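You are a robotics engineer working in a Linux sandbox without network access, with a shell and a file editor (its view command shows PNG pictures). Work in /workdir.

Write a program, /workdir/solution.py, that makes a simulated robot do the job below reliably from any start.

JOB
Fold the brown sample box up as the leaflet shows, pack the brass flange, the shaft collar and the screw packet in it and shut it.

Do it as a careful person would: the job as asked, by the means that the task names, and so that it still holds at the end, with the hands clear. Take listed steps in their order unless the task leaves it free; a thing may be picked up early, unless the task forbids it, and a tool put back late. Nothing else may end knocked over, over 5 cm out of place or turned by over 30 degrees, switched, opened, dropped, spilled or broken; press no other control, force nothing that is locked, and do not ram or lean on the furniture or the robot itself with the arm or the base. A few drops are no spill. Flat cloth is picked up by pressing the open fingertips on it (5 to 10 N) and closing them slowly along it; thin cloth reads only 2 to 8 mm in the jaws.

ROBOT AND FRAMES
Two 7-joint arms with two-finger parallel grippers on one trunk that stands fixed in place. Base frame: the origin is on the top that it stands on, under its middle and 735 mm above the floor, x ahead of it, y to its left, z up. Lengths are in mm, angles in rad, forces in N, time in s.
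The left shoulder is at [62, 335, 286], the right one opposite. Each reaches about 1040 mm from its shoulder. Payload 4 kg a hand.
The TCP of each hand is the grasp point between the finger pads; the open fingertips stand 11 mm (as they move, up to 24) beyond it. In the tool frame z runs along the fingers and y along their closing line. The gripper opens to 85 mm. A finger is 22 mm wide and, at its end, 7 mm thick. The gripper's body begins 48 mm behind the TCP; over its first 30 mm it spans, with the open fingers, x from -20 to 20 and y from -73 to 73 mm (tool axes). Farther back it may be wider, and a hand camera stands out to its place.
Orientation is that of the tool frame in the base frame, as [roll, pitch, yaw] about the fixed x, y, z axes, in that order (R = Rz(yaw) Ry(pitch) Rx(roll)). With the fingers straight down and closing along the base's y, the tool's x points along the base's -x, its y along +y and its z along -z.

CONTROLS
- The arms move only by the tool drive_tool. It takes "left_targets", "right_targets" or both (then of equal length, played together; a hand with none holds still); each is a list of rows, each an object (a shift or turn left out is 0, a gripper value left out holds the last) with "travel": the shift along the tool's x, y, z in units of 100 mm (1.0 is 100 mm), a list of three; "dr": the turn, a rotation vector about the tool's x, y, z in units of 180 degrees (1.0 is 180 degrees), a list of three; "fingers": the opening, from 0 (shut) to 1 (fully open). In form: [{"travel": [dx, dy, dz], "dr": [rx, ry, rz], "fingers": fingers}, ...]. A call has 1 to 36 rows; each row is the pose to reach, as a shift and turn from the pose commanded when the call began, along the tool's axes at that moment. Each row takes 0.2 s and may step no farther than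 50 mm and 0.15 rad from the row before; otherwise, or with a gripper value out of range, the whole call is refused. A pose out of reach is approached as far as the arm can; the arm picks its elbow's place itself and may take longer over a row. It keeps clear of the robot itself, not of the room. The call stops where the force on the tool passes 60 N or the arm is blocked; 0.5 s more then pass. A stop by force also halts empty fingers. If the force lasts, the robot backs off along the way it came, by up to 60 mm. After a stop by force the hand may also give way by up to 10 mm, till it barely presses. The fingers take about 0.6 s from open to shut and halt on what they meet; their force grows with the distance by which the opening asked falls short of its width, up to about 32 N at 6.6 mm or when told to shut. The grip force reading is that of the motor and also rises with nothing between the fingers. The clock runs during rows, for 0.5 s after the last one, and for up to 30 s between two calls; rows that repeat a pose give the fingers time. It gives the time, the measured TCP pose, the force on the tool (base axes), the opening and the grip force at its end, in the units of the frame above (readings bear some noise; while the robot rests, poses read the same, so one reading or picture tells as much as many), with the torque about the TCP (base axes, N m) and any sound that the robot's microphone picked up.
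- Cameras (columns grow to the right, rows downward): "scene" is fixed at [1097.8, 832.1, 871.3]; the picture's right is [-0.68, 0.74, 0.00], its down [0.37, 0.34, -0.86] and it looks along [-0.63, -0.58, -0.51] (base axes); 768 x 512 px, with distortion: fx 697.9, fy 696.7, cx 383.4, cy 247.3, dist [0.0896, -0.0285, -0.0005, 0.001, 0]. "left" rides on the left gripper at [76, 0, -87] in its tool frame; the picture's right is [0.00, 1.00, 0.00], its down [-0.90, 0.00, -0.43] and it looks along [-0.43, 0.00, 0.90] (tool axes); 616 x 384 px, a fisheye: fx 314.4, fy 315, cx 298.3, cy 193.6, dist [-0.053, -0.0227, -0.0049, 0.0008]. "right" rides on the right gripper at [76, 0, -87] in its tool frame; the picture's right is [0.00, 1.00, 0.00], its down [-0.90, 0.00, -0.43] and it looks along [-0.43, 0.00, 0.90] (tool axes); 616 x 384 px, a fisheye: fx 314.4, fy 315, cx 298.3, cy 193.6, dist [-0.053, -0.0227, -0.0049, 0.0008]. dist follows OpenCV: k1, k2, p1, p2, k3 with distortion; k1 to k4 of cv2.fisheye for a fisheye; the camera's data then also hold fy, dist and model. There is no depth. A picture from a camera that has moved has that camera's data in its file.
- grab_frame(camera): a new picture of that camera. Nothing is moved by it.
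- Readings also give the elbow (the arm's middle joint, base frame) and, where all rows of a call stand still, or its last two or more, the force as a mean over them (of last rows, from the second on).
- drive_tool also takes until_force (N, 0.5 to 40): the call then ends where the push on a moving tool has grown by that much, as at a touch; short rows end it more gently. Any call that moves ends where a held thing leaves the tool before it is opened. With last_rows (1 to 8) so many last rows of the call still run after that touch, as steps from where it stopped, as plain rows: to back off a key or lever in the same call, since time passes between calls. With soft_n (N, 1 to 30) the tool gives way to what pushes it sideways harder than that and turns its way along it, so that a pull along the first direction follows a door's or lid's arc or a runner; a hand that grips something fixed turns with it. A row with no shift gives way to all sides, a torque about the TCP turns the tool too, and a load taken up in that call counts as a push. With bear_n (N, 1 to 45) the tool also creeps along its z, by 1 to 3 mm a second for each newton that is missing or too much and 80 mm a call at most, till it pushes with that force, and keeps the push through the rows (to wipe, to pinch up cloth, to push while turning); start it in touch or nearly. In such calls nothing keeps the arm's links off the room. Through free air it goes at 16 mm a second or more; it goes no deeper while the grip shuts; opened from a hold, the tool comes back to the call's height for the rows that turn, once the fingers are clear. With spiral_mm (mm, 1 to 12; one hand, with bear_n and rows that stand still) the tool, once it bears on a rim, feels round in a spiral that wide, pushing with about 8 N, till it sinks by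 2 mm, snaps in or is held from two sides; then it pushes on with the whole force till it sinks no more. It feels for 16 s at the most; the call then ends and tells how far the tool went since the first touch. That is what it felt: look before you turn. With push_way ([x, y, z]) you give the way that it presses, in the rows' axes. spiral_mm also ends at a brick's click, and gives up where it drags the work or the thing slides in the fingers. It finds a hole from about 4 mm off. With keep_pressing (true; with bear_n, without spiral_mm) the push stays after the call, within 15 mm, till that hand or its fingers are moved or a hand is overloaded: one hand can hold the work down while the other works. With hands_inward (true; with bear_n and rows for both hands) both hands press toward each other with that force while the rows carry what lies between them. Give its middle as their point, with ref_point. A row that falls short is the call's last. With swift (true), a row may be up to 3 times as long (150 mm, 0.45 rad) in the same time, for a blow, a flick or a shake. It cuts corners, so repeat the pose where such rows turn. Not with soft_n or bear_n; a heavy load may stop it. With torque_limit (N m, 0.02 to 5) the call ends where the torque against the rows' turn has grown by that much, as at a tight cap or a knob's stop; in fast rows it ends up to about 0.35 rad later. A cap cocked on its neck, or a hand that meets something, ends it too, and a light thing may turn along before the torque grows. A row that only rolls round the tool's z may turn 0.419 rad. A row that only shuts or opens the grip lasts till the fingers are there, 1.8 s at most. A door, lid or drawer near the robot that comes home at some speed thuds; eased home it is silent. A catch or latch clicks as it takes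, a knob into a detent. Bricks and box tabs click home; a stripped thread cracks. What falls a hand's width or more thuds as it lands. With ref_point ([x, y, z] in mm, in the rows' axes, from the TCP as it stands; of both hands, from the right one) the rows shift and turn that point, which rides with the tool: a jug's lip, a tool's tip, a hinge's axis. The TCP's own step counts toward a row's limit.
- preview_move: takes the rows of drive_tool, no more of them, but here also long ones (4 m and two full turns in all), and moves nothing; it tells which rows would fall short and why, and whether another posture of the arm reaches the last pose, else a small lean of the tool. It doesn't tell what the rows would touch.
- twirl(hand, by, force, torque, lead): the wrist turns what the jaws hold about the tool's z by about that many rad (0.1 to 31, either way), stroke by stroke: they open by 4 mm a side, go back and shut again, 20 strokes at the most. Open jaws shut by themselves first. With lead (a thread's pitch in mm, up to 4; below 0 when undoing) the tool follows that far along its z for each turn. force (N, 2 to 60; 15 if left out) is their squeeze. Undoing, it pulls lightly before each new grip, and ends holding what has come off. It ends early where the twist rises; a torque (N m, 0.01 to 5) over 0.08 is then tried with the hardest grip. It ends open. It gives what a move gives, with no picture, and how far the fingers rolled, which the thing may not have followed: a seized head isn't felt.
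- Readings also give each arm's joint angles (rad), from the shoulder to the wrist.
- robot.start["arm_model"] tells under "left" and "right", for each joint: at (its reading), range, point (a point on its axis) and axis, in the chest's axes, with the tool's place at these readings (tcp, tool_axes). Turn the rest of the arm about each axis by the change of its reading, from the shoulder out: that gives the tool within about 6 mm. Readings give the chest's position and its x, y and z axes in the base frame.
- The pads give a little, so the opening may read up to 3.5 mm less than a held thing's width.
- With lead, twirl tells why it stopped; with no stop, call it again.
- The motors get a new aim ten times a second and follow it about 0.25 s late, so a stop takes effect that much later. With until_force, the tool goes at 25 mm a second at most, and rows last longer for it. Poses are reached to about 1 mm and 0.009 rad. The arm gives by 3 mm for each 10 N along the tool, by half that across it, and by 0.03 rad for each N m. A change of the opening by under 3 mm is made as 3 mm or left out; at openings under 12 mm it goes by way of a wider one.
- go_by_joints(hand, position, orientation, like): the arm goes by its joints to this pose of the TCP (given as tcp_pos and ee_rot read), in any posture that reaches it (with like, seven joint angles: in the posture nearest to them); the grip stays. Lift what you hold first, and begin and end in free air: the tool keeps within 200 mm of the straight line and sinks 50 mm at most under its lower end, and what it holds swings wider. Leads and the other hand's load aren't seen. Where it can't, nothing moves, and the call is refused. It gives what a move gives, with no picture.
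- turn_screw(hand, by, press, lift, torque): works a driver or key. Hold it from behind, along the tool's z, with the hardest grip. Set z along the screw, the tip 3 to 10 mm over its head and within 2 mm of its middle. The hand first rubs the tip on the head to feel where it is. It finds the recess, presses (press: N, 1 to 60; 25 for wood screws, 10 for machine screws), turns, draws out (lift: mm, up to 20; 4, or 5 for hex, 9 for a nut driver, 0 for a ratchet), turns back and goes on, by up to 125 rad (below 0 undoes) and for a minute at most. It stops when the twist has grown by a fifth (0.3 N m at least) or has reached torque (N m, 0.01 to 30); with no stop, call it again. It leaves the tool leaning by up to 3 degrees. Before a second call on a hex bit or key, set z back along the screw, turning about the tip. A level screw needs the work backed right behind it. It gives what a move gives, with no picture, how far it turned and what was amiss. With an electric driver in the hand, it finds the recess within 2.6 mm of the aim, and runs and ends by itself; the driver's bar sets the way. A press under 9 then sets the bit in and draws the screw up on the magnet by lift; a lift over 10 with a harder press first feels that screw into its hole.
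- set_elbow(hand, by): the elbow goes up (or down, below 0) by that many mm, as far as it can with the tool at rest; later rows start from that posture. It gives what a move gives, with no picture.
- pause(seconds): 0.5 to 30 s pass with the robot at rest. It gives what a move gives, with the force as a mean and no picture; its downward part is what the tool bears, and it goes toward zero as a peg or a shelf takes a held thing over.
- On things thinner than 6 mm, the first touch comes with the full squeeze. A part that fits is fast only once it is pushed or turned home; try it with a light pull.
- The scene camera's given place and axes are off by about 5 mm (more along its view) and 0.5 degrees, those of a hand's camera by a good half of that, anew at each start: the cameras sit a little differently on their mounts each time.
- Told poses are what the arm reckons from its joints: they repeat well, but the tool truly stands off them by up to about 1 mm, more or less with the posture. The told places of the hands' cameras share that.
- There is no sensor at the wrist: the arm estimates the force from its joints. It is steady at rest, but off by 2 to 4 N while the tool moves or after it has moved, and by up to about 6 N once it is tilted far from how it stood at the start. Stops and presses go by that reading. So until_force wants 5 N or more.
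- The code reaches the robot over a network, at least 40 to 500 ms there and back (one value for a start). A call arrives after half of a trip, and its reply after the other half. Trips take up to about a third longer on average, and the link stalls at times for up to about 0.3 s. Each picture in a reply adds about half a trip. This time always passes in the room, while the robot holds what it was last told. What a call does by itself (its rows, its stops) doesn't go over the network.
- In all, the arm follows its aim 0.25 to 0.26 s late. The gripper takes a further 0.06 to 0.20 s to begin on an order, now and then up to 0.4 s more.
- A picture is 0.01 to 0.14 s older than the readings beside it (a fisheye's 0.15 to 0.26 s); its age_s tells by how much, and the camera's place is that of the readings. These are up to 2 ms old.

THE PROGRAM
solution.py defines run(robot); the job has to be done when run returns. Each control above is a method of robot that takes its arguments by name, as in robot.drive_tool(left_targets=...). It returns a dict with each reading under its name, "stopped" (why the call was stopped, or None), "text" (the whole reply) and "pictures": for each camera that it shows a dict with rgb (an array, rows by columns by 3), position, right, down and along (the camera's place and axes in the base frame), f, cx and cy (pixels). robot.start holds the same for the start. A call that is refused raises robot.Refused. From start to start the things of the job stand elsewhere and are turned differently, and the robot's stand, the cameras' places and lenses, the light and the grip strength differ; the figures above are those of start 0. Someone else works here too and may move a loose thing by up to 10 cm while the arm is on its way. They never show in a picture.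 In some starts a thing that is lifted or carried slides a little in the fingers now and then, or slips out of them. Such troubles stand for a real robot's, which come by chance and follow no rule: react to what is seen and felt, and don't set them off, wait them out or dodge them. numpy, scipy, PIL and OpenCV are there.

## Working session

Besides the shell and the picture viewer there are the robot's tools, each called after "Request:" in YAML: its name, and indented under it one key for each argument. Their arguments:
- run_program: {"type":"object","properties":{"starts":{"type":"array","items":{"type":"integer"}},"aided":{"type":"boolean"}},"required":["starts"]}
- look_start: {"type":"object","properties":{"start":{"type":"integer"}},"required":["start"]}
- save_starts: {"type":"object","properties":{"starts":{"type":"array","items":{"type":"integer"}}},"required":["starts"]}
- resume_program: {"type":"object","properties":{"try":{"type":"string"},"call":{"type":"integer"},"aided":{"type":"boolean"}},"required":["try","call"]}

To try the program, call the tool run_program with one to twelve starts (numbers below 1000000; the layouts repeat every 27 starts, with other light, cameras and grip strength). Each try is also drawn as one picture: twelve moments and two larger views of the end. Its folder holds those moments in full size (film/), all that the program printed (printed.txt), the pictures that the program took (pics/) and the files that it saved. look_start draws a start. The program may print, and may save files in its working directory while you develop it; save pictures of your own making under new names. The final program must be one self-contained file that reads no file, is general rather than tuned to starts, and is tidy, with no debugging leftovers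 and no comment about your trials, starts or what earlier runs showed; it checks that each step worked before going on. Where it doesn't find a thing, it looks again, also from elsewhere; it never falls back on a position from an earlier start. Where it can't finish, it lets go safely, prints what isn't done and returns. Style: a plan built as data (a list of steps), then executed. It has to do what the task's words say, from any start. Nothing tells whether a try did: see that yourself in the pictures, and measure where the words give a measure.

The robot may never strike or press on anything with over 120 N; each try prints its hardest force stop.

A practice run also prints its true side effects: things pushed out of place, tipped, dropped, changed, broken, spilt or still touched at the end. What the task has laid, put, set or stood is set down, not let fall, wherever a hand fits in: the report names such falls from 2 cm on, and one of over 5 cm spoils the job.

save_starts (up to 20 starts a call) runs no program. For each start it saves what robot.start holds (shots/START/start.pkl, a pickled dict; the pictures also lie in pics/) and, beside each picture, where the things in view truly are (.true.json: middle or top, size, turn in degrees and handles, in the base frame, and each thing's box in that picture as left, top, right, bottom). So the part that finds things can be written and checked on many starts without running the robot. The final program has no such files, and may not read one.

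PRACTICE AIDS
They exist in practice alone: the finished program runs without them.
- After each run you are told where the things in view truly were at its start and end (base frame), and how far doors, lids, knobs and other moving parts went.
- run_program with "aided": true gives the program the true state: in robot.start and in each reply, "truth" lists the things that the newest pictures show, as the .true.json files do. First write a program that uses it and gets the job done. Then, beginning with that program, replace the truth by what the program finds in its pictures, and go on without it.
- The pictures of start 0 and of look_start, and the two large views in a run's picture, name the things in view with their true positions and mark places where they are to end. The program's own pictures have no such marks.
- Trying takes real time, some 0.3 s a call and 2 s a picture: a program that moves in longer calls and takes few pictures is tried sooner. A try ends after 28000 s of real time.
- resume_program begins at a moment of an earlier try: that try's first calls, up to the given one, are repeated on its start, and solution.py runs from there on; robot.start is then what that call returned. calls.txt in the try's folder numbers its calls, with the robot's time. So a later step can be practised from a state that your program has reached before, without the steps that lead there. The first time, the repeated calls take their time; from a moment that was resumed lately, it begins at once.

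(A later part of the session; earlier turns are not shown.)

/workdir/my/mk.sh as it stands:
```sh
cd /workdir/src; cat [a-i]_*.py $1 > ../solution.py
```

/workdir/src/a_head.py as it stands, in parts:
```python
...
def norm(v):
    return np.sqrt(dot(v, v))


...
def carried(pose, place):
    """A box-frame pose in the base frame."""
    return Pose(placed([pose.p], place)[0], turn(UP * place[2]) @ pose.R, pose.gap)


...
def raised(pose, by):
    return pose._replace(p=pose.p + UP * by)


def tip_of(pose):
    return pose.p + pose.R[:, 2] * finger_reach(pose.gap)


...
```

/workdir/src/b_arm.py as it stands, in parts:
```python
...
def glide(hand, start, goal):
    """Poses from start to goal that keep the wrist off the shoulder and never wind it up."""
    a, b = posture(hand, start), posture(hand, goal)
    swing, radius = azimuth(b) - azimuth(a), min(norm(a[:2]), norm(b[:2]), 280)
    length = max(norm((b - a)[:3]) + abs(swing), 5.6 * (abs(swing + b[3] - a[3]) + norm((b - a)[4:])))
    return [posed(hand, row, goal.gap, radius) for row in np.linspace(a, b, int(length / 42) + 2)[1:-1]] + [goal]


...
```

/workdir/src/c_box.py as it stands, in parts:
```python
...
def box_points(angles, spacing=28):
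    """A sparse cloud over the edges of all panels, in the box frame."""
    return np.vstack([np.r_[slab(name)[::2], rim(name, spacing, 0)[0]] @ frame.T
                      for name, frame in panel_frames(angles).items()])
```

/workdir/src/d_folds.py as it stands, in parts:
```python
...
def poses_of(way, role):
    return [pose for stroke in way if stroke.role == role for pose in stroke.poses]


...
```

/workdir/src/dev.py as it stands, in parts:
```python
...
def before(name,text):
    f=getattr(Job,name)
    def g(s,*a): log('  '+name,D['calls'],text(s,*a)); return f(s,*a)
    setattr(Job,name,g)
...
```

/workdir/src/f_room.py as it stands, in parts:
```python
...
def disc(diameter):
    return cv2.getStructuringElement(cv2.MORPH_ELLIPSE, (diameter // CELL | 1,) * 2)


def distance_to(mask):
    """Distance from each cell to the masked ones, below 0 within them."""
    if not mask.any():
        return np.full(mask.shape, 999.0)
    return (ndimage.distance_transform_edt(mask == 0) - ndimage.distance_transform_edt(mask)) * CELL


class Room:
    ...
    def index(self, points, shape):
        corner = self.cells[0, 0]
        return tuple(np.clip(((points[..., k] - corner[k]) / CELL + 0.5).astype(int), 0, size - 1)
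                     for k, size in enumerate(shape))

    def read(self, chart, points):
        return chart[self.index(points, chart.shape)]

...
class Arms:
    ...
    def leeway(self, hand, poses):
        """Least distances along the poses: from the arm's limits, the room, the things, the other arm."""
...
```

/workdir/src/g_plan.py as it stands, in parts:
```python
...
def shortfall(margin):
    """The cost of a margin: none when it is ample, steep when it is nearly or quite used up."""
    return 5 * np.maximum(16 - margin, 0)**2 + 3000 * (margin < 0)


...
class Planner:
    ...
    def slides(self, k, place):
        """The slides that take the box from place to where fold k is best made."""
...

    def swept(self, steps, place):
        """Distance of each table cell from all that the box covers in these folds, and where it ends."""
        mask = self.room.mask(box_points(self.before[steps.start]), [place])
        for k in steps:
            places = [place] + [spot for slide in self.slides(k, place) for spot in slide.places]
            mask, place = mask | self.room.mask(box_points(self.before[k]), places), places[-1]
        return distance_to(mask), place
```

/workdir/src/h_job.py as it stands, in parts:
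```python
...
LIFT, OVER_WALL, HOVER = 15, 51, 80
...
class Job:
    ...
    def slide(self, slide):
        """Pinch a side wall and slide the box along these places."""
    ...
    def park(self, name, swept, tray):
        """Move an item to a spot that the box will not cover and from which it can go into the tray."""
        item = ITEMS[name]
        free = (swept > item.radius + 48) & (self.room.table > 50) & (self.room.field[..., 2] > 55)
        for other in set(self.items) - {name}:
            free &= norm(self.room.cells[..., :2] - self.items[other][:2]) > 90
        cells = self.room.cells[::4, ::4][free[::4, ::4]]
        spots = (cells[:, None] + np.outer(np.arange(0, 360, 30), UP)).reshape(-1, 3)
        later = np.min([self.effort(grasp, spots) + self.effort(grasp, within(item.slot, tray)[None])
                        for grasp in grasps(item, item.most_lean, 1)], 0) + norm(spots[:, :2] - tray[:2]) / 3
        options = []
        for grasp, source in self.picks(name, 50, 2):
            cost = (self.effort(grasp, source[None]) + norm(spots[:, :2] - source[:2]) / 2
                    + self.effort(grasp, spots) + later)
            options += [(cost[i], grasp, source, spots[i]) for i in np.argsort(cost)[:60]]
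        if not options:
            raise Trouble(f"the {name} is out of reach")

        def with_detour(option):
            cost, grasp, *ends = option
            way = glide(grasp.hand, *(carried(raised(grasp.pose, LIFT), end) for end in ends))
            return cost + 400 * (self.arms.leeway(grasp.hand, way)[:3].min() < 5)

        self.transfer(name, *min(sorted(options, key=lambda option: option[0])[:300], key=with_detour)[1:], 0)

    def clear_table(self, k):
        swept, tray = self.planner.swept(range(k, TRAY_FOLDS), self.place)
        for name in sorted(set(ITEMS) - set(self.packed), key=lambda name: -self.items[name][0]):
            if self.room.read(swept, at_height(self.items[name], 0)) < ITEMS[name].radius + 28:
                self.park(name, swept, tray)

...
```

View /workdir/my/a.png

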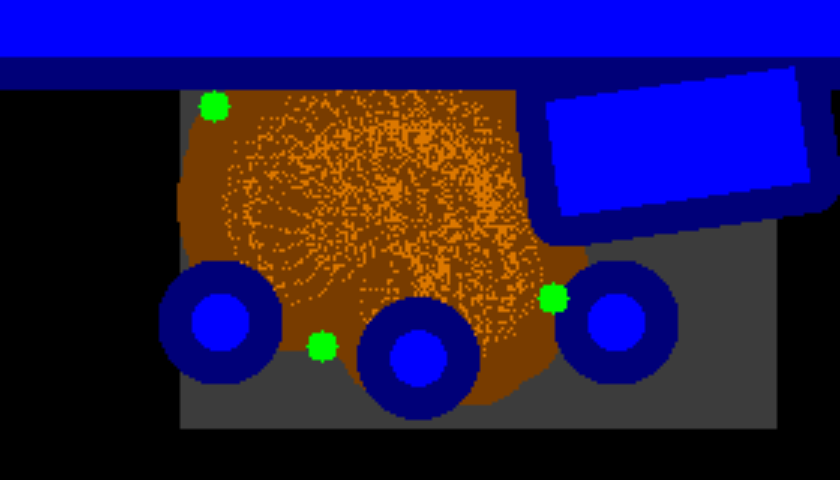

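```bash
cd /workdir; python3 - <<'E'
p='src/g_plan.py'; s=open(p).read()
a=s.index('    def swept(self, steps, place):')
s=s[:a]+'''    def swept(self, steps, place):
        """Distance of each table cell from all that box and fingers cover in these folds, and the last place."""
        mask = self.room.mask(box_points(self.before[steps.start], 12), [place])
        for k in steps:
            places = [place] + [spot for slide in self.slides(k, place) for spot in slide.places]
            place = places[-1]
            tips = np.array([tip_of(pose) for way in self.folds[k].ways for pose in poses_of(way, "work")])
            mask |= self.room.mask(box_points(self.before[k], 12), places)
            mask |= self.room.mask(tips[tips[:, 2] < 30], [place])
        return distance_to(cv2.morphologyEx(mask, cv2.MORPH_CLOSE, disc(130))), place
'''
open(p,'w').write(s)
p='src/h_job.py'; s=open(p).read()
s=s.replace("(swept > item.radius + 48)","(swept > item.radius + 28)")
s=s.replace('''item.most_lean, 1)], 0) + norm(spots[:, :2] - tray[:2]) / 3
''','''item.most_lean, 1)], 0)
        later += norm(spots[:, :2] - tray[:2]) / 3 + shortfall((self.room.read(swept, spots) - item.radius) / 3)
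''')
s=s.replace("ITEMS[name].radius + 28:\n                self.park","ITEMS[name].radius + 17:\n                self.park")
s=s.replace('''            way = glide(grasp.hand, *(carried(raised(grasp.pose, LIFT), end) for end in ends))
            return cost + 400 * (self.arms.leeway(grasp.hand, way)[:3].min() < 5)
''','''            ends = [carried(raised(grasp.pose, LIFT), end) for end in ends]
            barred = (self.arms.leeway(grasp.hand, way(grasp.hand, *ends))[:3].min() < 5
                      for way in (glide, over_the_top))
            return cost + 400 * sum(takewhile(bool, barred))
''')
open(p,'w').write(s)
E
(V=1 timeout 570 python3 my/mock.py 18 12 22 0 1 3 4 5 6 7 8 9 10 11 > /tmp/m1.txt 2>&1 &  V=1 timeout 570 python3 my/mock.py 15 2 26 13 14 16 17 19 20 21 23 24 25 > /tmp/m2.txt 2>&1; wait); cat /tmp/m1.txt /tmp/m2.txt | grep -v -e '^$' -e FAIL | sed 's/lean//g; s/  */ /g' | cut -c1-300
```

```text
18: <col l 0 [400 340]> <fla l 20 [ 40 160]> <pac r 40 [ 160 -540]> (5s) drag (4s) drag drag slide [260 60 20] <fla l 20 box> <col l 0 box> <pac r 10 box> (5s) slide [300 60 10] | high 309 280 2048 80 33s
12: <fla l 0 [320 180]> <col l 20 [220 180]> drag drag drag (2s) slide [260 -60 160] <fla l 0 box> (2s) <col l 10 box> <pac r 30 [ 400 -220]> (2s) (5s) <pac r 0 box> slide [300 40 170] | high 306 280 2099 80 39s
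22: <col l 10 [420 340]> drag slide [260 60 20] <fla l 30 box> (4s) (4s) <col l 0 box> <pac r 30 [ 200 -100]> <pac r 0 box> slide [300 60 10] | high 56 250 1845 74 25s
0: <col r 20 [ 240 -540]> <fla r 30 [ 140 -540]> drag slide [ 220 -160 -180] slide [220 -40 170] <fla r 10 box> (2s) <col r 0 box> (2s) <pac l 40 [220 100]> <pac l 0 box> slide [ 140 -160 -130] | high 29 274 2139 79 20s
1: <col r 10 [ 240 -200]> <pac l 20 [240 500]> drag slide [220 160 0] slide [220 40 10] <fla r 30 box> (2s) <col r 10 box> <pac l 10 box> (2s) slide [140 160 -50] | high 29 261 1907 77 32s
3: <pac l 20 [240 500]> <fla r 20 [ 240 -280]> slide [220 20 70] slide [220 40 10] <fla r 20 box> <col r 30 box> <pac l 10 box> (3s) slide [140 160 -50] | high 29 253 1841 75 31s
4: <col r 10 [ 240 -200]> drag slide [220 60 90] slide [220 40 10] <fla r 20 box> (2s) <col r 10 box> <pac r 20 box> slide [140 160 -50] | high 27 250 1780 75 27s
5: <fla r 10 [ 240 -440]> <pac l 20 [240 500]> drag slide [220 20 70] slide [220 40 10] <fla r 10 box> <col r 30 box> <pac l 10 box> (3s) slide [140 160 -50] | high 29 259 1888 77 33s
6: <fla r 0 [ 240 -540]> <col r 30 [ 240 -440]> slide [220 -20 110] slide [220 -40 170] <fla r 0 box> <col r 10 box> <pac l 20 box> slide [ 140 -160 -130] | high 27 254 1870 75 30s
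7: <col r 10 [ 240 -220]> <pac l 30 [240 500]> drag slide [220 160 0] slide [220 40 10] <fla r 30 box> (2s) <col r 10 box> <pac l 10 box> (4s) slide [140 160 -50] | high 29 260 1939 77 20s
8: <fla r 10 [ 240 -460]> <pac l 10 [240 220]> <col r 20 [ 160 -520]> slide [ 240 -160 150] slide [220 -40 170] <fla r 10 box> (2s) <col r 10 box> <pac l 10 box> slide [ 140 -160 -130] | high 26 265 1951 77 39s
9: <pac l 30 [240 500]> <fla r 10 [ 240 -220]> drag slide [200 100 70] slide [220 40 10] <fla r 10 box> <col r 20 box> (2s) <pac l 10 box> slide [140 160 -50] | high 27 259 1811 77 31s
10: <fla r 30 [ 240 -540]> <col r 40 [ 120 -540]> slide [ 220 -160 -180] slide [220 -40 170] <fla r 0 box> <col r 10 box> <pac r 0 box> slide [ 140 -160 -130] | high 27 254 1913 75 31s
11: <pac l 40 [240 500]> drag slide [220 160 0] slide [220 40 10] <fla r 20 box> <col r 20 box> <pac l 10 box> slide [140 160 -50] | high 27 253 1904 75 31s
15: <col l 30 [400 340]> <fla r 20 [ 160 -180]> drag drag drag drag drag drag slide [260 40 20] slide [200 80 40] <fla r 20 box> <col l 0 box> <pac l 0 box> slide [300 80 10]
 | high 27 307 2227 87 34s
2: <col l 10 [420 340]> <fla l 30 [ 120 -100]> drag slide [ 260 160 -140]
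 slide [ 280 160 -180] <fla l 0 box> <col l 10 box> <pac l 0 box> slide [120 140 -80] | high 27 263 1923 77 24s
26: <col l 20 [420 340]>
 <fla l 30 [ 20 200]> (2s) slide [260 60 20] <fla l 30 box> (4s) <col l 0 box> <pac l 0 box> (2s) slide [300 60 10] | high 57 244 1901 72 35s
13: <pac l 40 [240 500]> <fla r 10 [ 240 -220]> slide [220 160 0] slide [220 40 10] <fla r 10 box> <col r 30 box> <pac l 10 box> (4s) slide [140 160 -50] | high 28 253 1848 75 35s
14: <fla r 10 [ 240 -440]> <col r 10 [ 240 -540]> slide [220 -20 110] slide [220 -40 170] <fla r 10 box> <col r 0 box> <pac l 30 [240 120]> <pac l 0 box> slide [ 140 -160 -130] | high 26 263 1847 77 34s
16: <pac l 30 [240 500]> <fla r 20 [ 240 -220]> drag drag slide [220 40 10] <fla r 10 box> <col r 30 box>
 (5s) <pac l 10 box> (3s) slide [140 160 -50] | high 157 259 1891 76 41s
17: <col r 10 [ 240 -220]> <pac l 30 [240 500]> drag slide [200 60 80] slide [220 40 10] <fla l 30 box> <col r 10 box> <pac l 10 box> (4s) slide [140 160 -50] | high 28 262 1858 77 35s
19: <col r 20 [ 240 -540]> <fla r 40 [ 140 -540]> drag drag drag slide [ 220 -160 -180] slide [220 -40 170] <fla r 10 box> <col r 0 box> <pac l 10 box> slide [ 140 -160 -130] | high 28 281 2230 81 14s
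20: <fla r 10 [ 240 -440]> <col r 20 [ 240 -540]> <pac l 30 [200 220]> slide [220 -60 130] slide [220 -40 170] <fla r 10 box> <col r 0 box> <pac l 20 box> slide [ 140 -160 -130] | high 27 264 1889 77 34s
21: <col r 20 [ 200 -220]> <pac l 30 [240 500]> drag slide [200 60 80] slide [220 40 10] <fla r 0 box> (4s) <col r 20 box> <pac l 10 box> (2s) slide [140 160 -50] | high 111 259 1820 77 42s
23: <fla r 30 [ 240 -440]> <col r 20 [ 240 -540]> slide [220 -60 90] slide [220 -40 170] <fla r 10 box> <col r 0 box> (2s) <pac r 0 box> slide [ 140 -160 -130] | high 29 253 1825 75 16s
24: <fla r 0 [ 240 -540]> <col r 20 [ 240 -440]> slide [220 -20 110] slide [220 -40 170] <fla r 0 box> (2s) <col r 10 box> <pac r 10 box> slide [ 140 -160 -130] | high 26 252 1805 75 31s
25: <col r 30 [ 240 -440]> <fla l 20 [100 160]> slide [200 -40 90] slide [220 -40 170] <fla l 20 box> <col r 10 box> <pac r 0 box> slide [ 140 -160 -130] | high 27 252 1710 75 32s
```

```bash
cd /workdir; sh my/mk.sh dev.py; python3 -c "import solution" ; rm -f log.txt
```

```text
(no output)
```

Request:
run_program:
  starts: [24,7,2,23,13,22]
  aided: true

```text
start 24: the program ran to its end; ended at 1049 s after 465 calls; force stops 0; side effects: sample box flap is still touched; picture: runs/064_start24/film.png
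truly, at the start (base frame, mm): brown sample box middle [193.0, 45.0, 2.0], turned 78.0 degrees; brass flange middle [331.0, -127.0, 9.0], turned -163.0 degrees; brown sample box inside top [191.0, 46.0, 3.0], turned 78.0 degrees; shaft collar middle [108.0, -179.0, 9.0], turned -173.0 degrees; screw packet middle [186.0, 287.0, 9.0], turned -5.0 degrees; brown sample box right front ear middle [298.0, 124.0, 2.0], turned to -0.0 degrees (shut 90.0, open 0.0); brown sample box inner wall middle [325.0, 17.0, 2.0], turned to 0.0 degrees (shut 90.0, open 0.0); brown sample box left front ear middle [257.0, -70.0, 2.0], turned to -0.0 degrees (shut 90.0, open 0.0); brown sample box wall top middle [300.0, 22.0, 2.0], turned to -0.0 degrees (shut 90.0, open 0.0); brown sample box front wall middle [275.0, 28.0, 2.0], turned to -0.0 degrees (shut 90.0, open 0.0); brown sample box right side middle [213.0, 142.0, 2.0], turned to -0.0 degrees (shut 90.0, open 0.0); brown sample box left side middle [172.0, -52.0, 2.0], turned to -0.0 degrees (shut 90.0, open 0.0)
truly, at the end (base frame, mm): brown sample box middle [308.0, -81.0, 2.0], turned -173.0 degrees; brass flange middle [350.0, -94.0, 12.0], turned -39.0 degrees; brown sample box inside top [309.0, -82.0, 3.0], turned -173.0 degrees; shaft collar middle [269.0, -100.0, 12.0], turned 56.0 degrees; screw packet middle [305.0, -58.0, 12.0], turned 5.0 degrees; brown sample box lid flap middle [311.0, -104.0, 151.0], turned to 23.4 degrees (shut 90.0, open 0.0); brown sample box lid middle [316.0, -143.0, 89.0], turned to 61.8 degrees (shut 90.0, open 0.0); brown sample box right lid wing middle [242.0, -135.0, 84.0], turned to 89.6 degrees (shut 90.0, open 0.0); brown sample box left lid wing middle [386.0, -118.0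, 84.0], turned to 87.9 degrees (shut 90.0, open 0.0); brown sample box right back ear middle [265.0, -145.0, 23.0], turned to 88.3 degrees (shut 90.0, open 0.0); brown sample box back wall middle [317.0, -155.0, 20.0], turned to 54.7 degrees (shut 90.0, open 0.0); brown sample box wall top middle [301.0, -23.0, 46.0], turned to 93.0 degrees (shut 90.0, open 0.0); brown sample box right side middle [233.0, -90.0, 24.0], turned to 91.5 degrees (shut 90.0, open 0.0); brown sample box left back ear middle [366.0, -134.0, 24.0], turned to 87.5 degrees (shut 90.0, open 0.0); brown sample box inner wall middle [302.0, -26.0, 24.0], turned to 86.1 degrees (shut 90.0, open 0.0); brown sample box front wall middle [301.0, -19.0, 24.0], turned to 89.4 degrees (shut 90.0, open 0.0)
truly, parts that move: brown sample box right front ear turns from 90 (shut) to 0 (open) degrees: -0 at the start, -56.6 to 166 on the way, 89.6 at the end; brown sample box inner wall turns from 90 (shut) to 0 (open) degrees: 0 at the start, -1.9 to 126 on the way, 86.1 at the end; brown sample box left front ear turns from 90 (shut) to 0 (open) degrees: -0 at the start, -59.2 to 164.9 on the way, 89.6 at the end; brown sample box wall top turns from 90 (shut) to 0 (open) degrees: -0 at the start, -0 to 95.8 on the way, 93 at the end; brown sample box front wall turns from 90 (shut) to 0 (open) degrees: -0 at the start, -0.2 to 90.7 on the way, 89.4 at the end; brown sample box right side turns from 90 (shut) to 0 (open) degrees: -0 at the start, -0 to 153.8 on the way, 91.5 at the end; brown sample box left side turns from 90 (shut) to 0 (open) degrees: -0 at the start, -0 to 154.6 on the way, 90.2 at the end; brown sample box left back ear turns from 90 (shut) to 0 (open) degrees: 0 at the start, -59.2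 to 164.7 on the way, 87.5 at the end
Trying to fold the left side: the left side stands at 4 degrees only.
Trying to pack the brass flange: the brass flange is not rightly in the fingers.
Trying to fold the lid: the box is not to be seen.
Trying to fold the lid: the box is not to be seen.
Not done: fold the lid

start 7: the program ran to its end; ended at 885 s after 453 calls; force stops 0; side effects: sample box flap is still touched; picture: runs/064_start7/film.png
truly, at the start (base frame, mm): brown sample box middle [147.0, 6.0, 2.0], turned 65.0 degrees; brass flange middle [101.0, -209.0, 9.0], turned 139.0 degrees; brown sample box inside top [145.0, 7.0, 3.0], turned 65.0 degrees; shaft collar middle [205.0, -166.0, 9.0], turned 90.0 degrees; screw packet middle [182.0, 304.0, 9.0], turned -94.0 degrees; brown sample box right front ear middle [268.0, 59.0, 2.0], turned to -0.0 degrees (shut 90.0, open 0.0); brown sample box inner wall middle [269.0, -52.0, 2.0], turned to -0.0 degrees (shut 90.0, open 0.0); brown sample box wall top middle [246.0, -41.0, 2.0], turned to -0.0 degrees (shut 90.0, open 0.0); brown sample box left front ear middle [183.0, -120.0, 2.0], turned to -0.0 degrees (shut 90.0, open 0.0); brown sample box right side middle [189.0, 96.0, 2.0], turned to -0.0 degrees (shut 90.0, open 0.0); brown sample box front wall middle [223.0, -30.0, 2.0], turned to -0.0 degrees (shut 90.0, open 0.0)
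truly, at the end (base frame, mm): brown sample box middle [239.0, -68.0, 2.0], turned -173.0 degrees; brass flange middle [294.0, -79.0, 12.0], turned -100.0 degrees; brown sample box inside top [239.0, -70.0, 3.0], turned -173.0 degrees; shaft collar middle [227.0, -108.0, 12.0], turned 77.0 degrees; screw packet middle [236.0, -46.0, 12.0], turned 7.0 degrees; brown sample box lid flap middle [243.0, -101.0, 155.0], turned to 19.8 degrees (shut 90.0, open 0.0); brown sample box left lid wing middle [317.0, -110.0, 86.0], turned to 88.1 degrees (shut 90.0, open 0.0); brown sample box lid middle [247.0, -135.0, 90.0], turned to 60.0 degrees (shut 90.0, open 0.0); brown sample box right lid wing middle [173.0, -127.0, 86.0], turned to 89.4 degrees (shut 90.0, open 0.0); brown sample box left back ear middle [296.0, -121.0, 24.0], turned to 87.4 degrees (shut 90.0, open 0.0); brown sample box left side middle [314.0, -59.0, 24.0], turned to 90.4 degrees (shut 90.0, open 0.0); brown sample box back wall middle [248.0, -143.0, 20.0], turned to 52.8 degrees (shut 90.0, open 0.0); brown sample box wall top middle [232.0, -10.0, 46.0], turned to 92.9 degrees (shut 90.0, open 0.0); brown sample box right back ear middle [196.0, -133.0, 23.0], turned to 88.1 degrees (shut 90.0, open 0.0); brown sample box inner wall middle [232.0, -14.0, 24.0], turned to 86.2 degrees (shut 90.0, open 0.0); brown sample box front wall middle [231.0, -7.0, 24.0], turned to 89.4 degrees (shut 90.0, open 0.0)
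truly, parts that move: brown sample box right front ear turns from 90 (shut) to 0 (open) degrees: -0 at the start, -61 to 167.2 on the way, 89.6 at the end; brown sample box inner wall turns from 90 (shut) to 0 (open) degrees: -0 at the start, -1.2 to 134.9 on the way, 86.2 at the end; brown sample box wall top turns from 90 (shut) to 0 (open) degrees: -0 at the start, -0 to 95.8 on the way, 92.9 at the end; brown sample box left front ear turns from 90 (shut) to 0 (open) degrees: -0 at the start, -62.6 to 164.7 on the way, 89.6 at the end; brown sample box right side turns from 90 (shut) to 0 (open) degrees: -0 at the start, -0 to 155.2 on the way, 91.4 at the end; brown sample box front wall turns from 90 (shut) to 0 (open) degrees: -0 at the start, -0.2 to 90.7 on the way, 89.4 at the end; brown sample box right back ear turns from 90 (shut) to 0 (open) degrees: 0 at the start, -60.9 to 166.2 on the way, 88.1 at the end; brown sample box back wall turns from 90 (shut) to 0 (open) degrees: -0 at the start, -1.6 to 87.1 on the way, 52.8 at the end
Trying to pack the brass flange: the brass flange is not rightly in the fingers.
Trying to fold the right lid wing: the right lid wing stands at 0 degrees only.
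Trying to fold the lid: the back wall stands at 60 degrees only.
Trying to fold the lid: the box is not to be seen.
Not done: fold the lid

start 2: the program ran to its end; ended at 196 s after 76 calls; force stops 0; side effects: none; picture: runs/064_start2/film.png
truly, at the start (base frame, mm): brown sample box middle [140.0, 100.0, 2.0], turned -108.0 degrees; brass flange middle [140.0, 266.0, 9.0], turned -169.0 degrees; brown sample box inside top [141.0, 99.0, 3.0], turned -108.0 degrees; shaft collar middle [258.0, 243.0, 9.0], turned 76.0 degrees; screw packet middle [27.0, -156.0, 9.0], turned 79.0 degrees; brown sample box lid flap middle [366.0, 26.0, 2.0], turned to 0.0 degrees (shut 90.0, open 0.0); brown sample box lid middle [295.0, 49.0, 2.0], turned to -0.0 degrees (shut 90.0, open 0.0); brown sample box right lid wing middle [270.0, -36.0, 2.0], turned to 0.0 degrees (shut 90.0, open 0.0); brown sample box left lid wing middle [325.0, 133.0, 2.0], turned to 0.0 degrees (shut 90.0, open 0.0); brown sample box back wall middle [220.0, 74.0, 2.0], turned to -0.0 degrees (shut 90.0, open 0.0); brown sample box right back ear middle [189.0, -20.0, 2.0], turned to 0.0 degrees (shut 90.0, open 0.0); brown sample box left back ear middle [250.0, 168.0, 2.0], turned to 0.0 degrees (shut 90.0, open 0.0); brown sample box right side middle [109.0, 6.0, 2.0], turned to -0.0 degrees (shut 90.0, open 0.0); brown sample box left side middle [170.0, 194.0, 2.0], turned to -0.0 degrees (shut 90.0, open 0.0); leaflet middle [364.0, -336.0, 133.0], turned -98.0 degrees
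truly, at the end (base frame, mm): brown sample box middle [140.0, 100.0, 2.0], turned -108.0 degrees; brass flange middle [140.0, 266.0, 9.0], turned -169.0 degrees; brown sample box inside top [141.0, 99.0, 3.0], turned -108.0 degrees; shaft collar middle [258.0, 243.0, 9.0], turned 76.0 degrees; screw packet middle [27.0, -156.0, 9.0], turned 79.0 degrees; leaflet middle [364.0, -336.0, 133.0], turned -98.0 degrees; brown sample box left lid wing middle [325.0, 133.0, 2.0], turned to 0.0 degrees (shut 90.0, open 0.0); brown sample box left back ear middle [250.0, 168.0, 2.0], turned to 0.0 degrees (shut 90.0, open 0.0); brown sample box lid middle [295.0, 49.0, 2.0], turned to -0.0 degrees (shut 90.0, open 0.0); brown sample box lid flap middle [366.0, 26.0, 2.0], turned to 0.0 degrees (shut 90.0, open 0.0); brown sample box right lid wing middle [270.0, -36.0, 2.0], turned to 0.0 degrees (shut 90.0, open 0.0); brown sample box back wall middle [220.0, 74.0, 2.0], turned to -0.0 degrees (shut 90.0, open 0.0); brown sample box left side middle [170.0, 194.0, 2.0], turned to -0.0 degrees (shut 90.0, open 0.0); brown sample box right back ear middle [189.0, -20.0, 2.0], turned to 0.0 degrees (shut 90.0, open 0.0); brown sample box left front ear middle [88.0, 221.0, 2.0], turned to -0.0 degrees (shut 90.0, open 0.0); brown sample box right side middle [109.0, 6.0, 2.0], turned to -0.0 degrees (shut 90.0, open 0.0)
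truly, parts that move: brown sample box lid flap turns from 90 (shut) to 0 (open) degrees: 0 at the start, 0 to 0 on the way, 0 at the end; brown sample box lid turns from 90 (shut) to 0 (open) degrees: -0 at the start, -0 to -0 on the way, -0 at the end; brown sample box right lid wing turns from 90 (shut) to 0 (open) degrees: 0 at the start, 0 to 0 on the way, 0 at the end; brown sample box left lid wing turns from 90 (shut) to 0 (open) degrees: 0 at the start, 0 to 0 on the way, 0 at the end; brown sample box back wall turns from 90 (shut) to 0 (open) degrees: -0 at the start, -0 to -0 on the way, -0 at the end; brown sample box right back ear turns from 90 (shut) to 0 (open) degrees: 0 at the start, 0 to 0 on the way, 0 at the end; brown sample box left back ear turns from 90 (shut) to 0 (open) degrees: 0 at the start, 0 to 0 on the way, 0 at the end; brown sample box right side turns from 90 (shut) to 0 (open) degrees: -0 at the start, -0 to -0 on the way, -0 at the end
Trying to find the blank and the items: the screw packet is not to be seen.
Trying to find the blank and the items: the screw packet is not to be seen.
Not done: find the blank and the items; check the cameras; choose where to fold; fold the right side; fold the left side; fold the right front ear; fold the left front ear; fold the right back ear; fold the left back ear; fold the front wall; fold the inner wall; pack the brass flange; pack the shaft collar; pack the screw packet; fold the right lid wing; fold the left lid wing; fold the lid flap; fold the lid

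start 23: the program ran to its end; ended at 1098 s after 437 calls; force stops 0; side effects: sample box flap is still touched; picture: runs/064_start23/film.png
truly, at the start (base frame, mm): brown sample box middle [211.0, -60.0, 2.0], turned 77.0 degrees; brass flange middle [200.0, -281.0, 9.0], turned -177.0 degrees; brown sample box inside top [210.0, -60.0, 3.0], turned 77.0 degrees; shaft collar middle [158.0, -194.0, 9.0], turned -60.0 degrees; screw packet middle [114.0, 215.0, 9.0], turned 27.0 degrees; brown sample box left front ear middle [273.0, -176.0, 2.0], turned to -0.0 degrees (shut 90.0, open 0.0); brown sample box right front ear middle [318.0, 16.0, 2.0], turned to -0.0 degrees (shut 90.0, open 0.0); brown sample box inner wall middle [343.0, -91.0, 2.0], turned to -0.0 degrees (shut 90.0, open 0.0); brown sample box wall top middle [318.0, -85.0, 2.0], turned to -0.0 degrees (shut 90.0, open 0.0); brown sample box left side middle [188.0, -157.0, 2.0], turned to -0.0 degrees (shut 90.0, open 0.0); brown sample box front wall middle [293.0, -79.0, 2.0], turned to -0.0 degrees (shut 90.0, open 0.0)
truly, at the end (base frame, mm): brown sample box middle [311.0, -76.0, 2.0], turned -166.0 degrees; brass flange middle [367.0, -80.0, 12.0], turned -13.0 degrees; brown sample box inside top [312.0, -78.0, 3.0], turned -166.0 degrees; shaft collar middle [279.0, -105.0, 12.0], turned -62.0 degrees; screw packet middle [305.0, -55.0, 12.0], turned -166.0 degrees; brown sample box lid flap middle [318.0, -104.0, 153.0], turned to 22.7 degrees (shut 90.0, open 0.0); brown sample box lid middle [327.0, -140.0, 89.0], turned to 60.9 degrees (shut 90.0, open 0.0); brown sample box right lid wing middle [253.0, -141.0, 85.0], turned to 92.0 degrees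 (shut 90.0, open 0.0); brown sample box left lid wing middle [393.0, -107.0, 85.0], turned to 89.3 degrees (shut 90.0, open 0.0); brown sample box right back ear middle [276.0, -145.0, 23.0], turned to 88.9 degrees (shut 90.0, open 0.0); brown sample box back wall middle [329.0, -149.0, 20.0], turned to 53.4 degrees (shut 90.0, open 0.0); brown sample box wall top middle [297.0, -19.0, 46.0], turned to 93.2 degrees (shut 90.0, open 0.0); brown sample box right side middle [237.0, -94.0, 24.0], turned to 91.4 degrees (shut 90.0, open 0.0); brown sample box left back ear middle [375.0, -122.0, 24.0], turned to 88.0 degrees (shut 90.0, open 0.0); brown sample box inner wall middle [298.0, -23.0, 24.0], turned to 85.9 degrees (shut 90.0, open 0.0); brown sample box front wall middle [296.0, -16.0, 24.0], turned to 89.4 degrees (shut 90.0, open 0.0)
truly, parts that move: brown sample box left front ear turns from 90 (shut) to 0 (open) degrees: -0 at the start, -60.4 to 166.9 on the way, 89.6 at the end; brown sample box right front ear turns from 90 (shut) to 0 (open) degrees: -0 at the start, -53.8 to 166.6 on the way, 89.6 at the end; brown sample box inner wall turns from 90 (shut) to 0 (open) degrees: -0 at the start, -4.1 to 110.2 on the way, 85.9 at the end; brown sample box wall top turns from 90 (shut) to 0 (open) degrees: -0 at the start, -0 to 95.8 on the way, 93.2 at the end; brown sample box left side turns from 90 (shut) to 0 (open) degrees: -0 at the start, -0 to 155 on the way, 89.9 at the end; brown sample box front wall turns from 90 (shut) to 0 (open) degrees: -0 at the start, -0.2 to 90.6 on the way, 89.4 at the end; brown sample box right side turns from 90 (shut) to 0 (open) degrees: -0 at the start, -0 to 153 on the way, 91.4 at the end; brown sample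 box right back ear turns from 90 (shut) to 0 (open) degrees: 0 at the start, -53.8 to 166.4 on the way, 88.9 at the end
Trying to pack the shaft collar: the shaft collar is not rightly in the fingers.
Trying to fold the lid: the box is not to be seen.
Trying to fold the lid: the box is not to be seen.
Not done: fold the lid

start 13: the program ran to its end; ended at 654 s after 288 calls; force stops 2, the hardest at 60 N; side effects: none; picture: runs/064_start13/film.png
truly, at the start (base frame, mm): brown sample box middle [193.0, 44.0, 2.0], turned 75.0 degrees; brass flange middle [202.0, -171.0, 9.0], turned -125.0 degrees; brown sample box inside top [191.0, 44.0, 3.0], turned 75.0 degrees; shaft collar middle [33.0, -203.0, 9.0], turned 30.0 degrees; screw packet middle [211.0, 239.0, 9.0], turned 147.0 degrees; brown sample box right front ear middle [303.0, 116.0, 2.0], turned to -0.0 degrees (shut 90.0, open 0.0); brown sample box inner wall middle [324.0, 8.0, 2.0], turned to -0.0 degrees (shut 90.0, open 0.0); brown sample box wall top middle [299.0, 15.0, 2.0], turned to -0.0 degrees (shut 90.0, open 0.0); brown sample box right side middle [219.0, 139.0, 2.0], turned to -0.0 degrees (shut 90.0, open 0.0); brown sample box front wall middle [274.0, 21.0, 2.0], turned to -0.0 degrees (shut 90.0, open 0.0); brown sample box left front ear middle [250.0, -75.0, 2.0], turned to -0.0 degrees (shut 90.0, open 0.0); brown sample box right back ear middle [139.0, 161.0, 2.0], turned to 0.0 degrees (shut 90.0, open 0.0); brown sample box left side middle [167.0, -52.0, 2.0], turned to -0.0 degrees (shut 90.0, open 0.0)
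truly, at the end (base frame, mm): brown sample box middle [257.0, -61.0, 2.0], turned 162.0 degrees; brass flange middle [280.0, -360.0, 9.0], turned -172.0 degrees; brown sample box inside top [257.0, -62.0, 3.0], turned 162.0 degrees; shaft collar middle [299.0, -460.0, 9.0], turned 15.0 degrees; screw packet middle [298.0, 440.0, 9.0], turned 151.0 degrees; brown sample box left lid wing middle [290.0, -246.0, 2.0], turned to 0.0 degrees (shut 90.0, open 0.0); brown sample box lid flap middle [183.0, -287.0, 2.0], turned to 0.0 degrees (shut 90.0, open 0.0); brown sample box lid middle [206.0, -216.0, 2.0], turned to 0.2 degrees (shut 90.0, open 0.0); brown sample box left back ear middle [287.0, -133.0, 24.0], turned to 87.5 degrees (shut 90.0, open 0.0); brown sample box back wall middle [231.0, -141.0, 2.0], turned to -0.0 degrees (shut 90.0, open 0.0); brown sample box right lid wing middle [121.0, -191.0, 2.0], turned to 0.8 degrees (shut 90.0, open 0.0); brown sample box right back ear middle [191.0, -101.0, 24.0], turned to 88.6 degrees (shut 90.0, open 0.0); brown sample box left side middle [330.0, -85.0, 24.0], turned to 90.0 degrees (shut 90.0, open 0.0); brown sample box right side middle [185.0, -37.0, 24.0], turned to 90.8 degrees (shut 90.0, open 0.0); brown sample box wall top middle [275.0, -5.0, 46.0], turned to 95.1 degrees (shut 90.0, open 0.0); brown sample box inner wall middle [274.0, -8.0, 24.0], turned to 85.3 degrees (shut 90.0, open 0.0)
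truly, parts that move: brown sample box right front ear turns from 90 (shut) to 0 (open) degrees: -0 at the start, -55.7 to 167.9 on the way, 89.6 at the end; brown sample box inner wall turns from 90 (shut) to 0 (open) degrees: -0 at the start, -2.5 to 111.1 on the way, 85.3 at the end; brown sample box wall top turns from 90 (shut) to 0 (open) degrees: -0 at the start, -0 to 95.8 on the way, 95.1 at the end; brown sample box right side turns from 90 (shut) to 0 (open) degrees: -0 at the start, -0 to 153.5 on the way, 90.8 at the end; brown sample box front wall turns from 90 (shut) to 0 (open) degrees: -0 at the start, -0.1 to 90.6 on the way, 89.4 at the end; brown sample box left front ear turns from 90 (shut) to 0 (open) degrees: -0 at the start, -46.9 to 165.7 on the way, 89.6 at the end; brown sample box right back ear turns from 90 (shut) to 0 (open) degrees: 0 at the start, -55.6 to 166.9 on the way, 88.6 at the end; brown sample box left side turns from 90 (shut) to 0 (open) degrees: -0 at the start, -0 to 151.1 on the way, 90 at the end
Trying to fold the left side: the left side stands at 4 degrees only.
Trying to pack the brass flange: the right hand was stopped: stopped in row 1 (right hand): the force on the tool passed its limit at 60 N (the readings are from after the stop); the commanded pose is now the measured one.
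Trying to pack the brass flange: the right hand was stopped: stopped in row 1 (right hand): the force on the tool passed its limit at 60 N (the readings are from after the stop); the commanded pose is now the measured one.
Not done: pack the brass flange; pack the shaft collar; pack the screw packet; fold the right lid wing; fold the left lid wing; fold the lid flap; fold the lid

start 22: the program ran to its end; ended at 287 s after 110 calls; force stops 0; side effects: none; picture: runs/064_start22/film.png
truly, at the start (base frame, mm): brown sample box middle [132.0, -32.0, 2.0], turned -97.0 degrees; brass flange middle [8.0, 232.0, 9.0], turned -176.0 degrees; brown sample box inside top [134.0, -32.0, 3.0], turned -97.0 degrees; shaft collar middle [147.0, 130.0, 9.0], turned 36.0 degrees; screw packet middle [98.0, -224.0, 9.0], turned -134.0 degrees; brown sample box lid flap middle [368.0, -60.0, 2.0], turned to 0.0 degrees (shut 90.0, open 0.0); brown sample box right lid wing middle [287.0, -139.0, 2.0], turned to 0.0 degrees (shut 90.0, open 0.0); brown sample box lid middle [295.0, -51.0, 2.0], turned to -0.0 degrees (shut 90.0, open 0.0); brown sample box left lid wing middle [308.0, 36.0, 2.0], turned to 0.0 degrees (shut 90.0, open 0.0); brown sample box right back ear middle [204.0, -140.0, 2.0], turned to 0.0 degrees (shut 90.0, open 0.0); brown sample box back wall middle [216.0, -42.0, 2.0], turned to -0.0 degrees (shut 90.0, open 0.0); leaflet middle [338.0, -448.0, 133.0], turned -89.0 degrees; brown sample box left back ear middle [227.0, 56.0, 2.0], turned to 0.0 degrees (shut 90.0, open 0.0); brown sample box right side middle [121.0, -131.0, 2.0], turned to -0.0 degrees (shut 90.0, open 0.0)
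truly, at the end (base frame, mm): brown sample box middle [261.0, 58.0, 2.0], turned 20.0 degrees; brass flange middle [8.0, 232.0, 9.0], turned -176.0 degrees; brown sample box inside top [261.0, 59.0, 3.0], turned 20.0 degrees; shaft collar middle [338.0, 379.0, 9.0], turned 6.0 degrees; screw packet middle [98.0, -224.0, 9.0], turned -134.0 degrees; brown sample box right lid wing middle [289.0, 244.0, 2.0], turned to 0.2 degrees (shut 90.0, open 0.0); brown sample box left side middle [189.0, 32.0, 24.0], turned to 89.8 degrees (shut 90.0, open 0.0); brown sample box right back ear middle [326.0, 170.0, 2.0], turned to 0.5 degrees (shut 90.0, open 0.0); brown sample box left back ear middle [150.0, 103.0, 24.0], turned to -32.1 degrees (shut 90.0, open 0.0); brown sample box front wall middle [290.0, -22.0, 2.0], turned to 0.2 degrees (shut 90.0, open 0.0); brown sample box back wall middle [233.0, 137.0, 2.0], turned to 0.0 degrees (shut 90.0, open 0.0); brown sample box left front ear middle [203.0, -51.0, 24.0], turned to -32.1 degrees (shut 90.0, open 0.0); brown sample box right side middle [355.0, 91.0, 2.0], turned to 0.3 degrees (shut 90.0, open 0.0); brown sample box lid middle [207.0, 212.0, 2.0], turned to 0.0 degrees (shut 90.0, open 0.0); brown sample box wall top middle [298.0, -46.0, 2.0], turned to 0.0 degrees (shut 90.0, open 0.0); brown sample box right front ear middle [384.0, 9.0, 2.0], turned to 0.2 degrees (shut 90.0, open 0.0)
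truly, parts that move: brown sample box lid flap turns from 90 (shut) to 0 (open) degrees: 0 at the start, 0 to 0.2 on the way, 0.2 at the end; brown sample box right lid wing turns from 90 (shut) to 0 (open) degrees: 0 at the start, 0 to 0.2 on the way, 0.2 at the end; brown sample box lid turns from 90 (shut) to 0 (open) degrees: -0 at the start, -0.1 to 0.1 on the way, 0 at the end; brown sample box left lid wing turns from 90 (shut) to 0 (open) degrees: 0 at the start, 0 to 0.2 on the way, 0.2 at the end; brown sample box right back ear turns from 90 (shut) to 0 (open) degrees: 0 at the start, 0 to 0.5 on the way, 0.5 at the end; brown sample box back wall turns from 90 (shut) to 0 (open) degrees: -0 at the start, -0.2 to 0.3 on the way, 0 at the end; brown sample box left back ear turns from 90 (shut) to 0 (open) degrees: 0 at the start, -58.2 to 0.3 on the way, -32.1 at the end; brown sample box right side turns from 90 (shut) to 0 (open) degrees: -0 at the start, -0 to 0.4 on the way, 0.3 at the end
Trying to fold the left side: the box has been moved.
Trying to fold the left side: the left hand finds no place to look from.
Not done: fold the left side; fold the right front ear; fold the left front ear; fold the right back ear; fold the left back ear; fold the front wall; fold the inner wall; pack the brass flange; pack the shaft collar; pack the screw packet; fold the right lid wing; fold the left lid wing; fold the lid flap; fold the lid
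```

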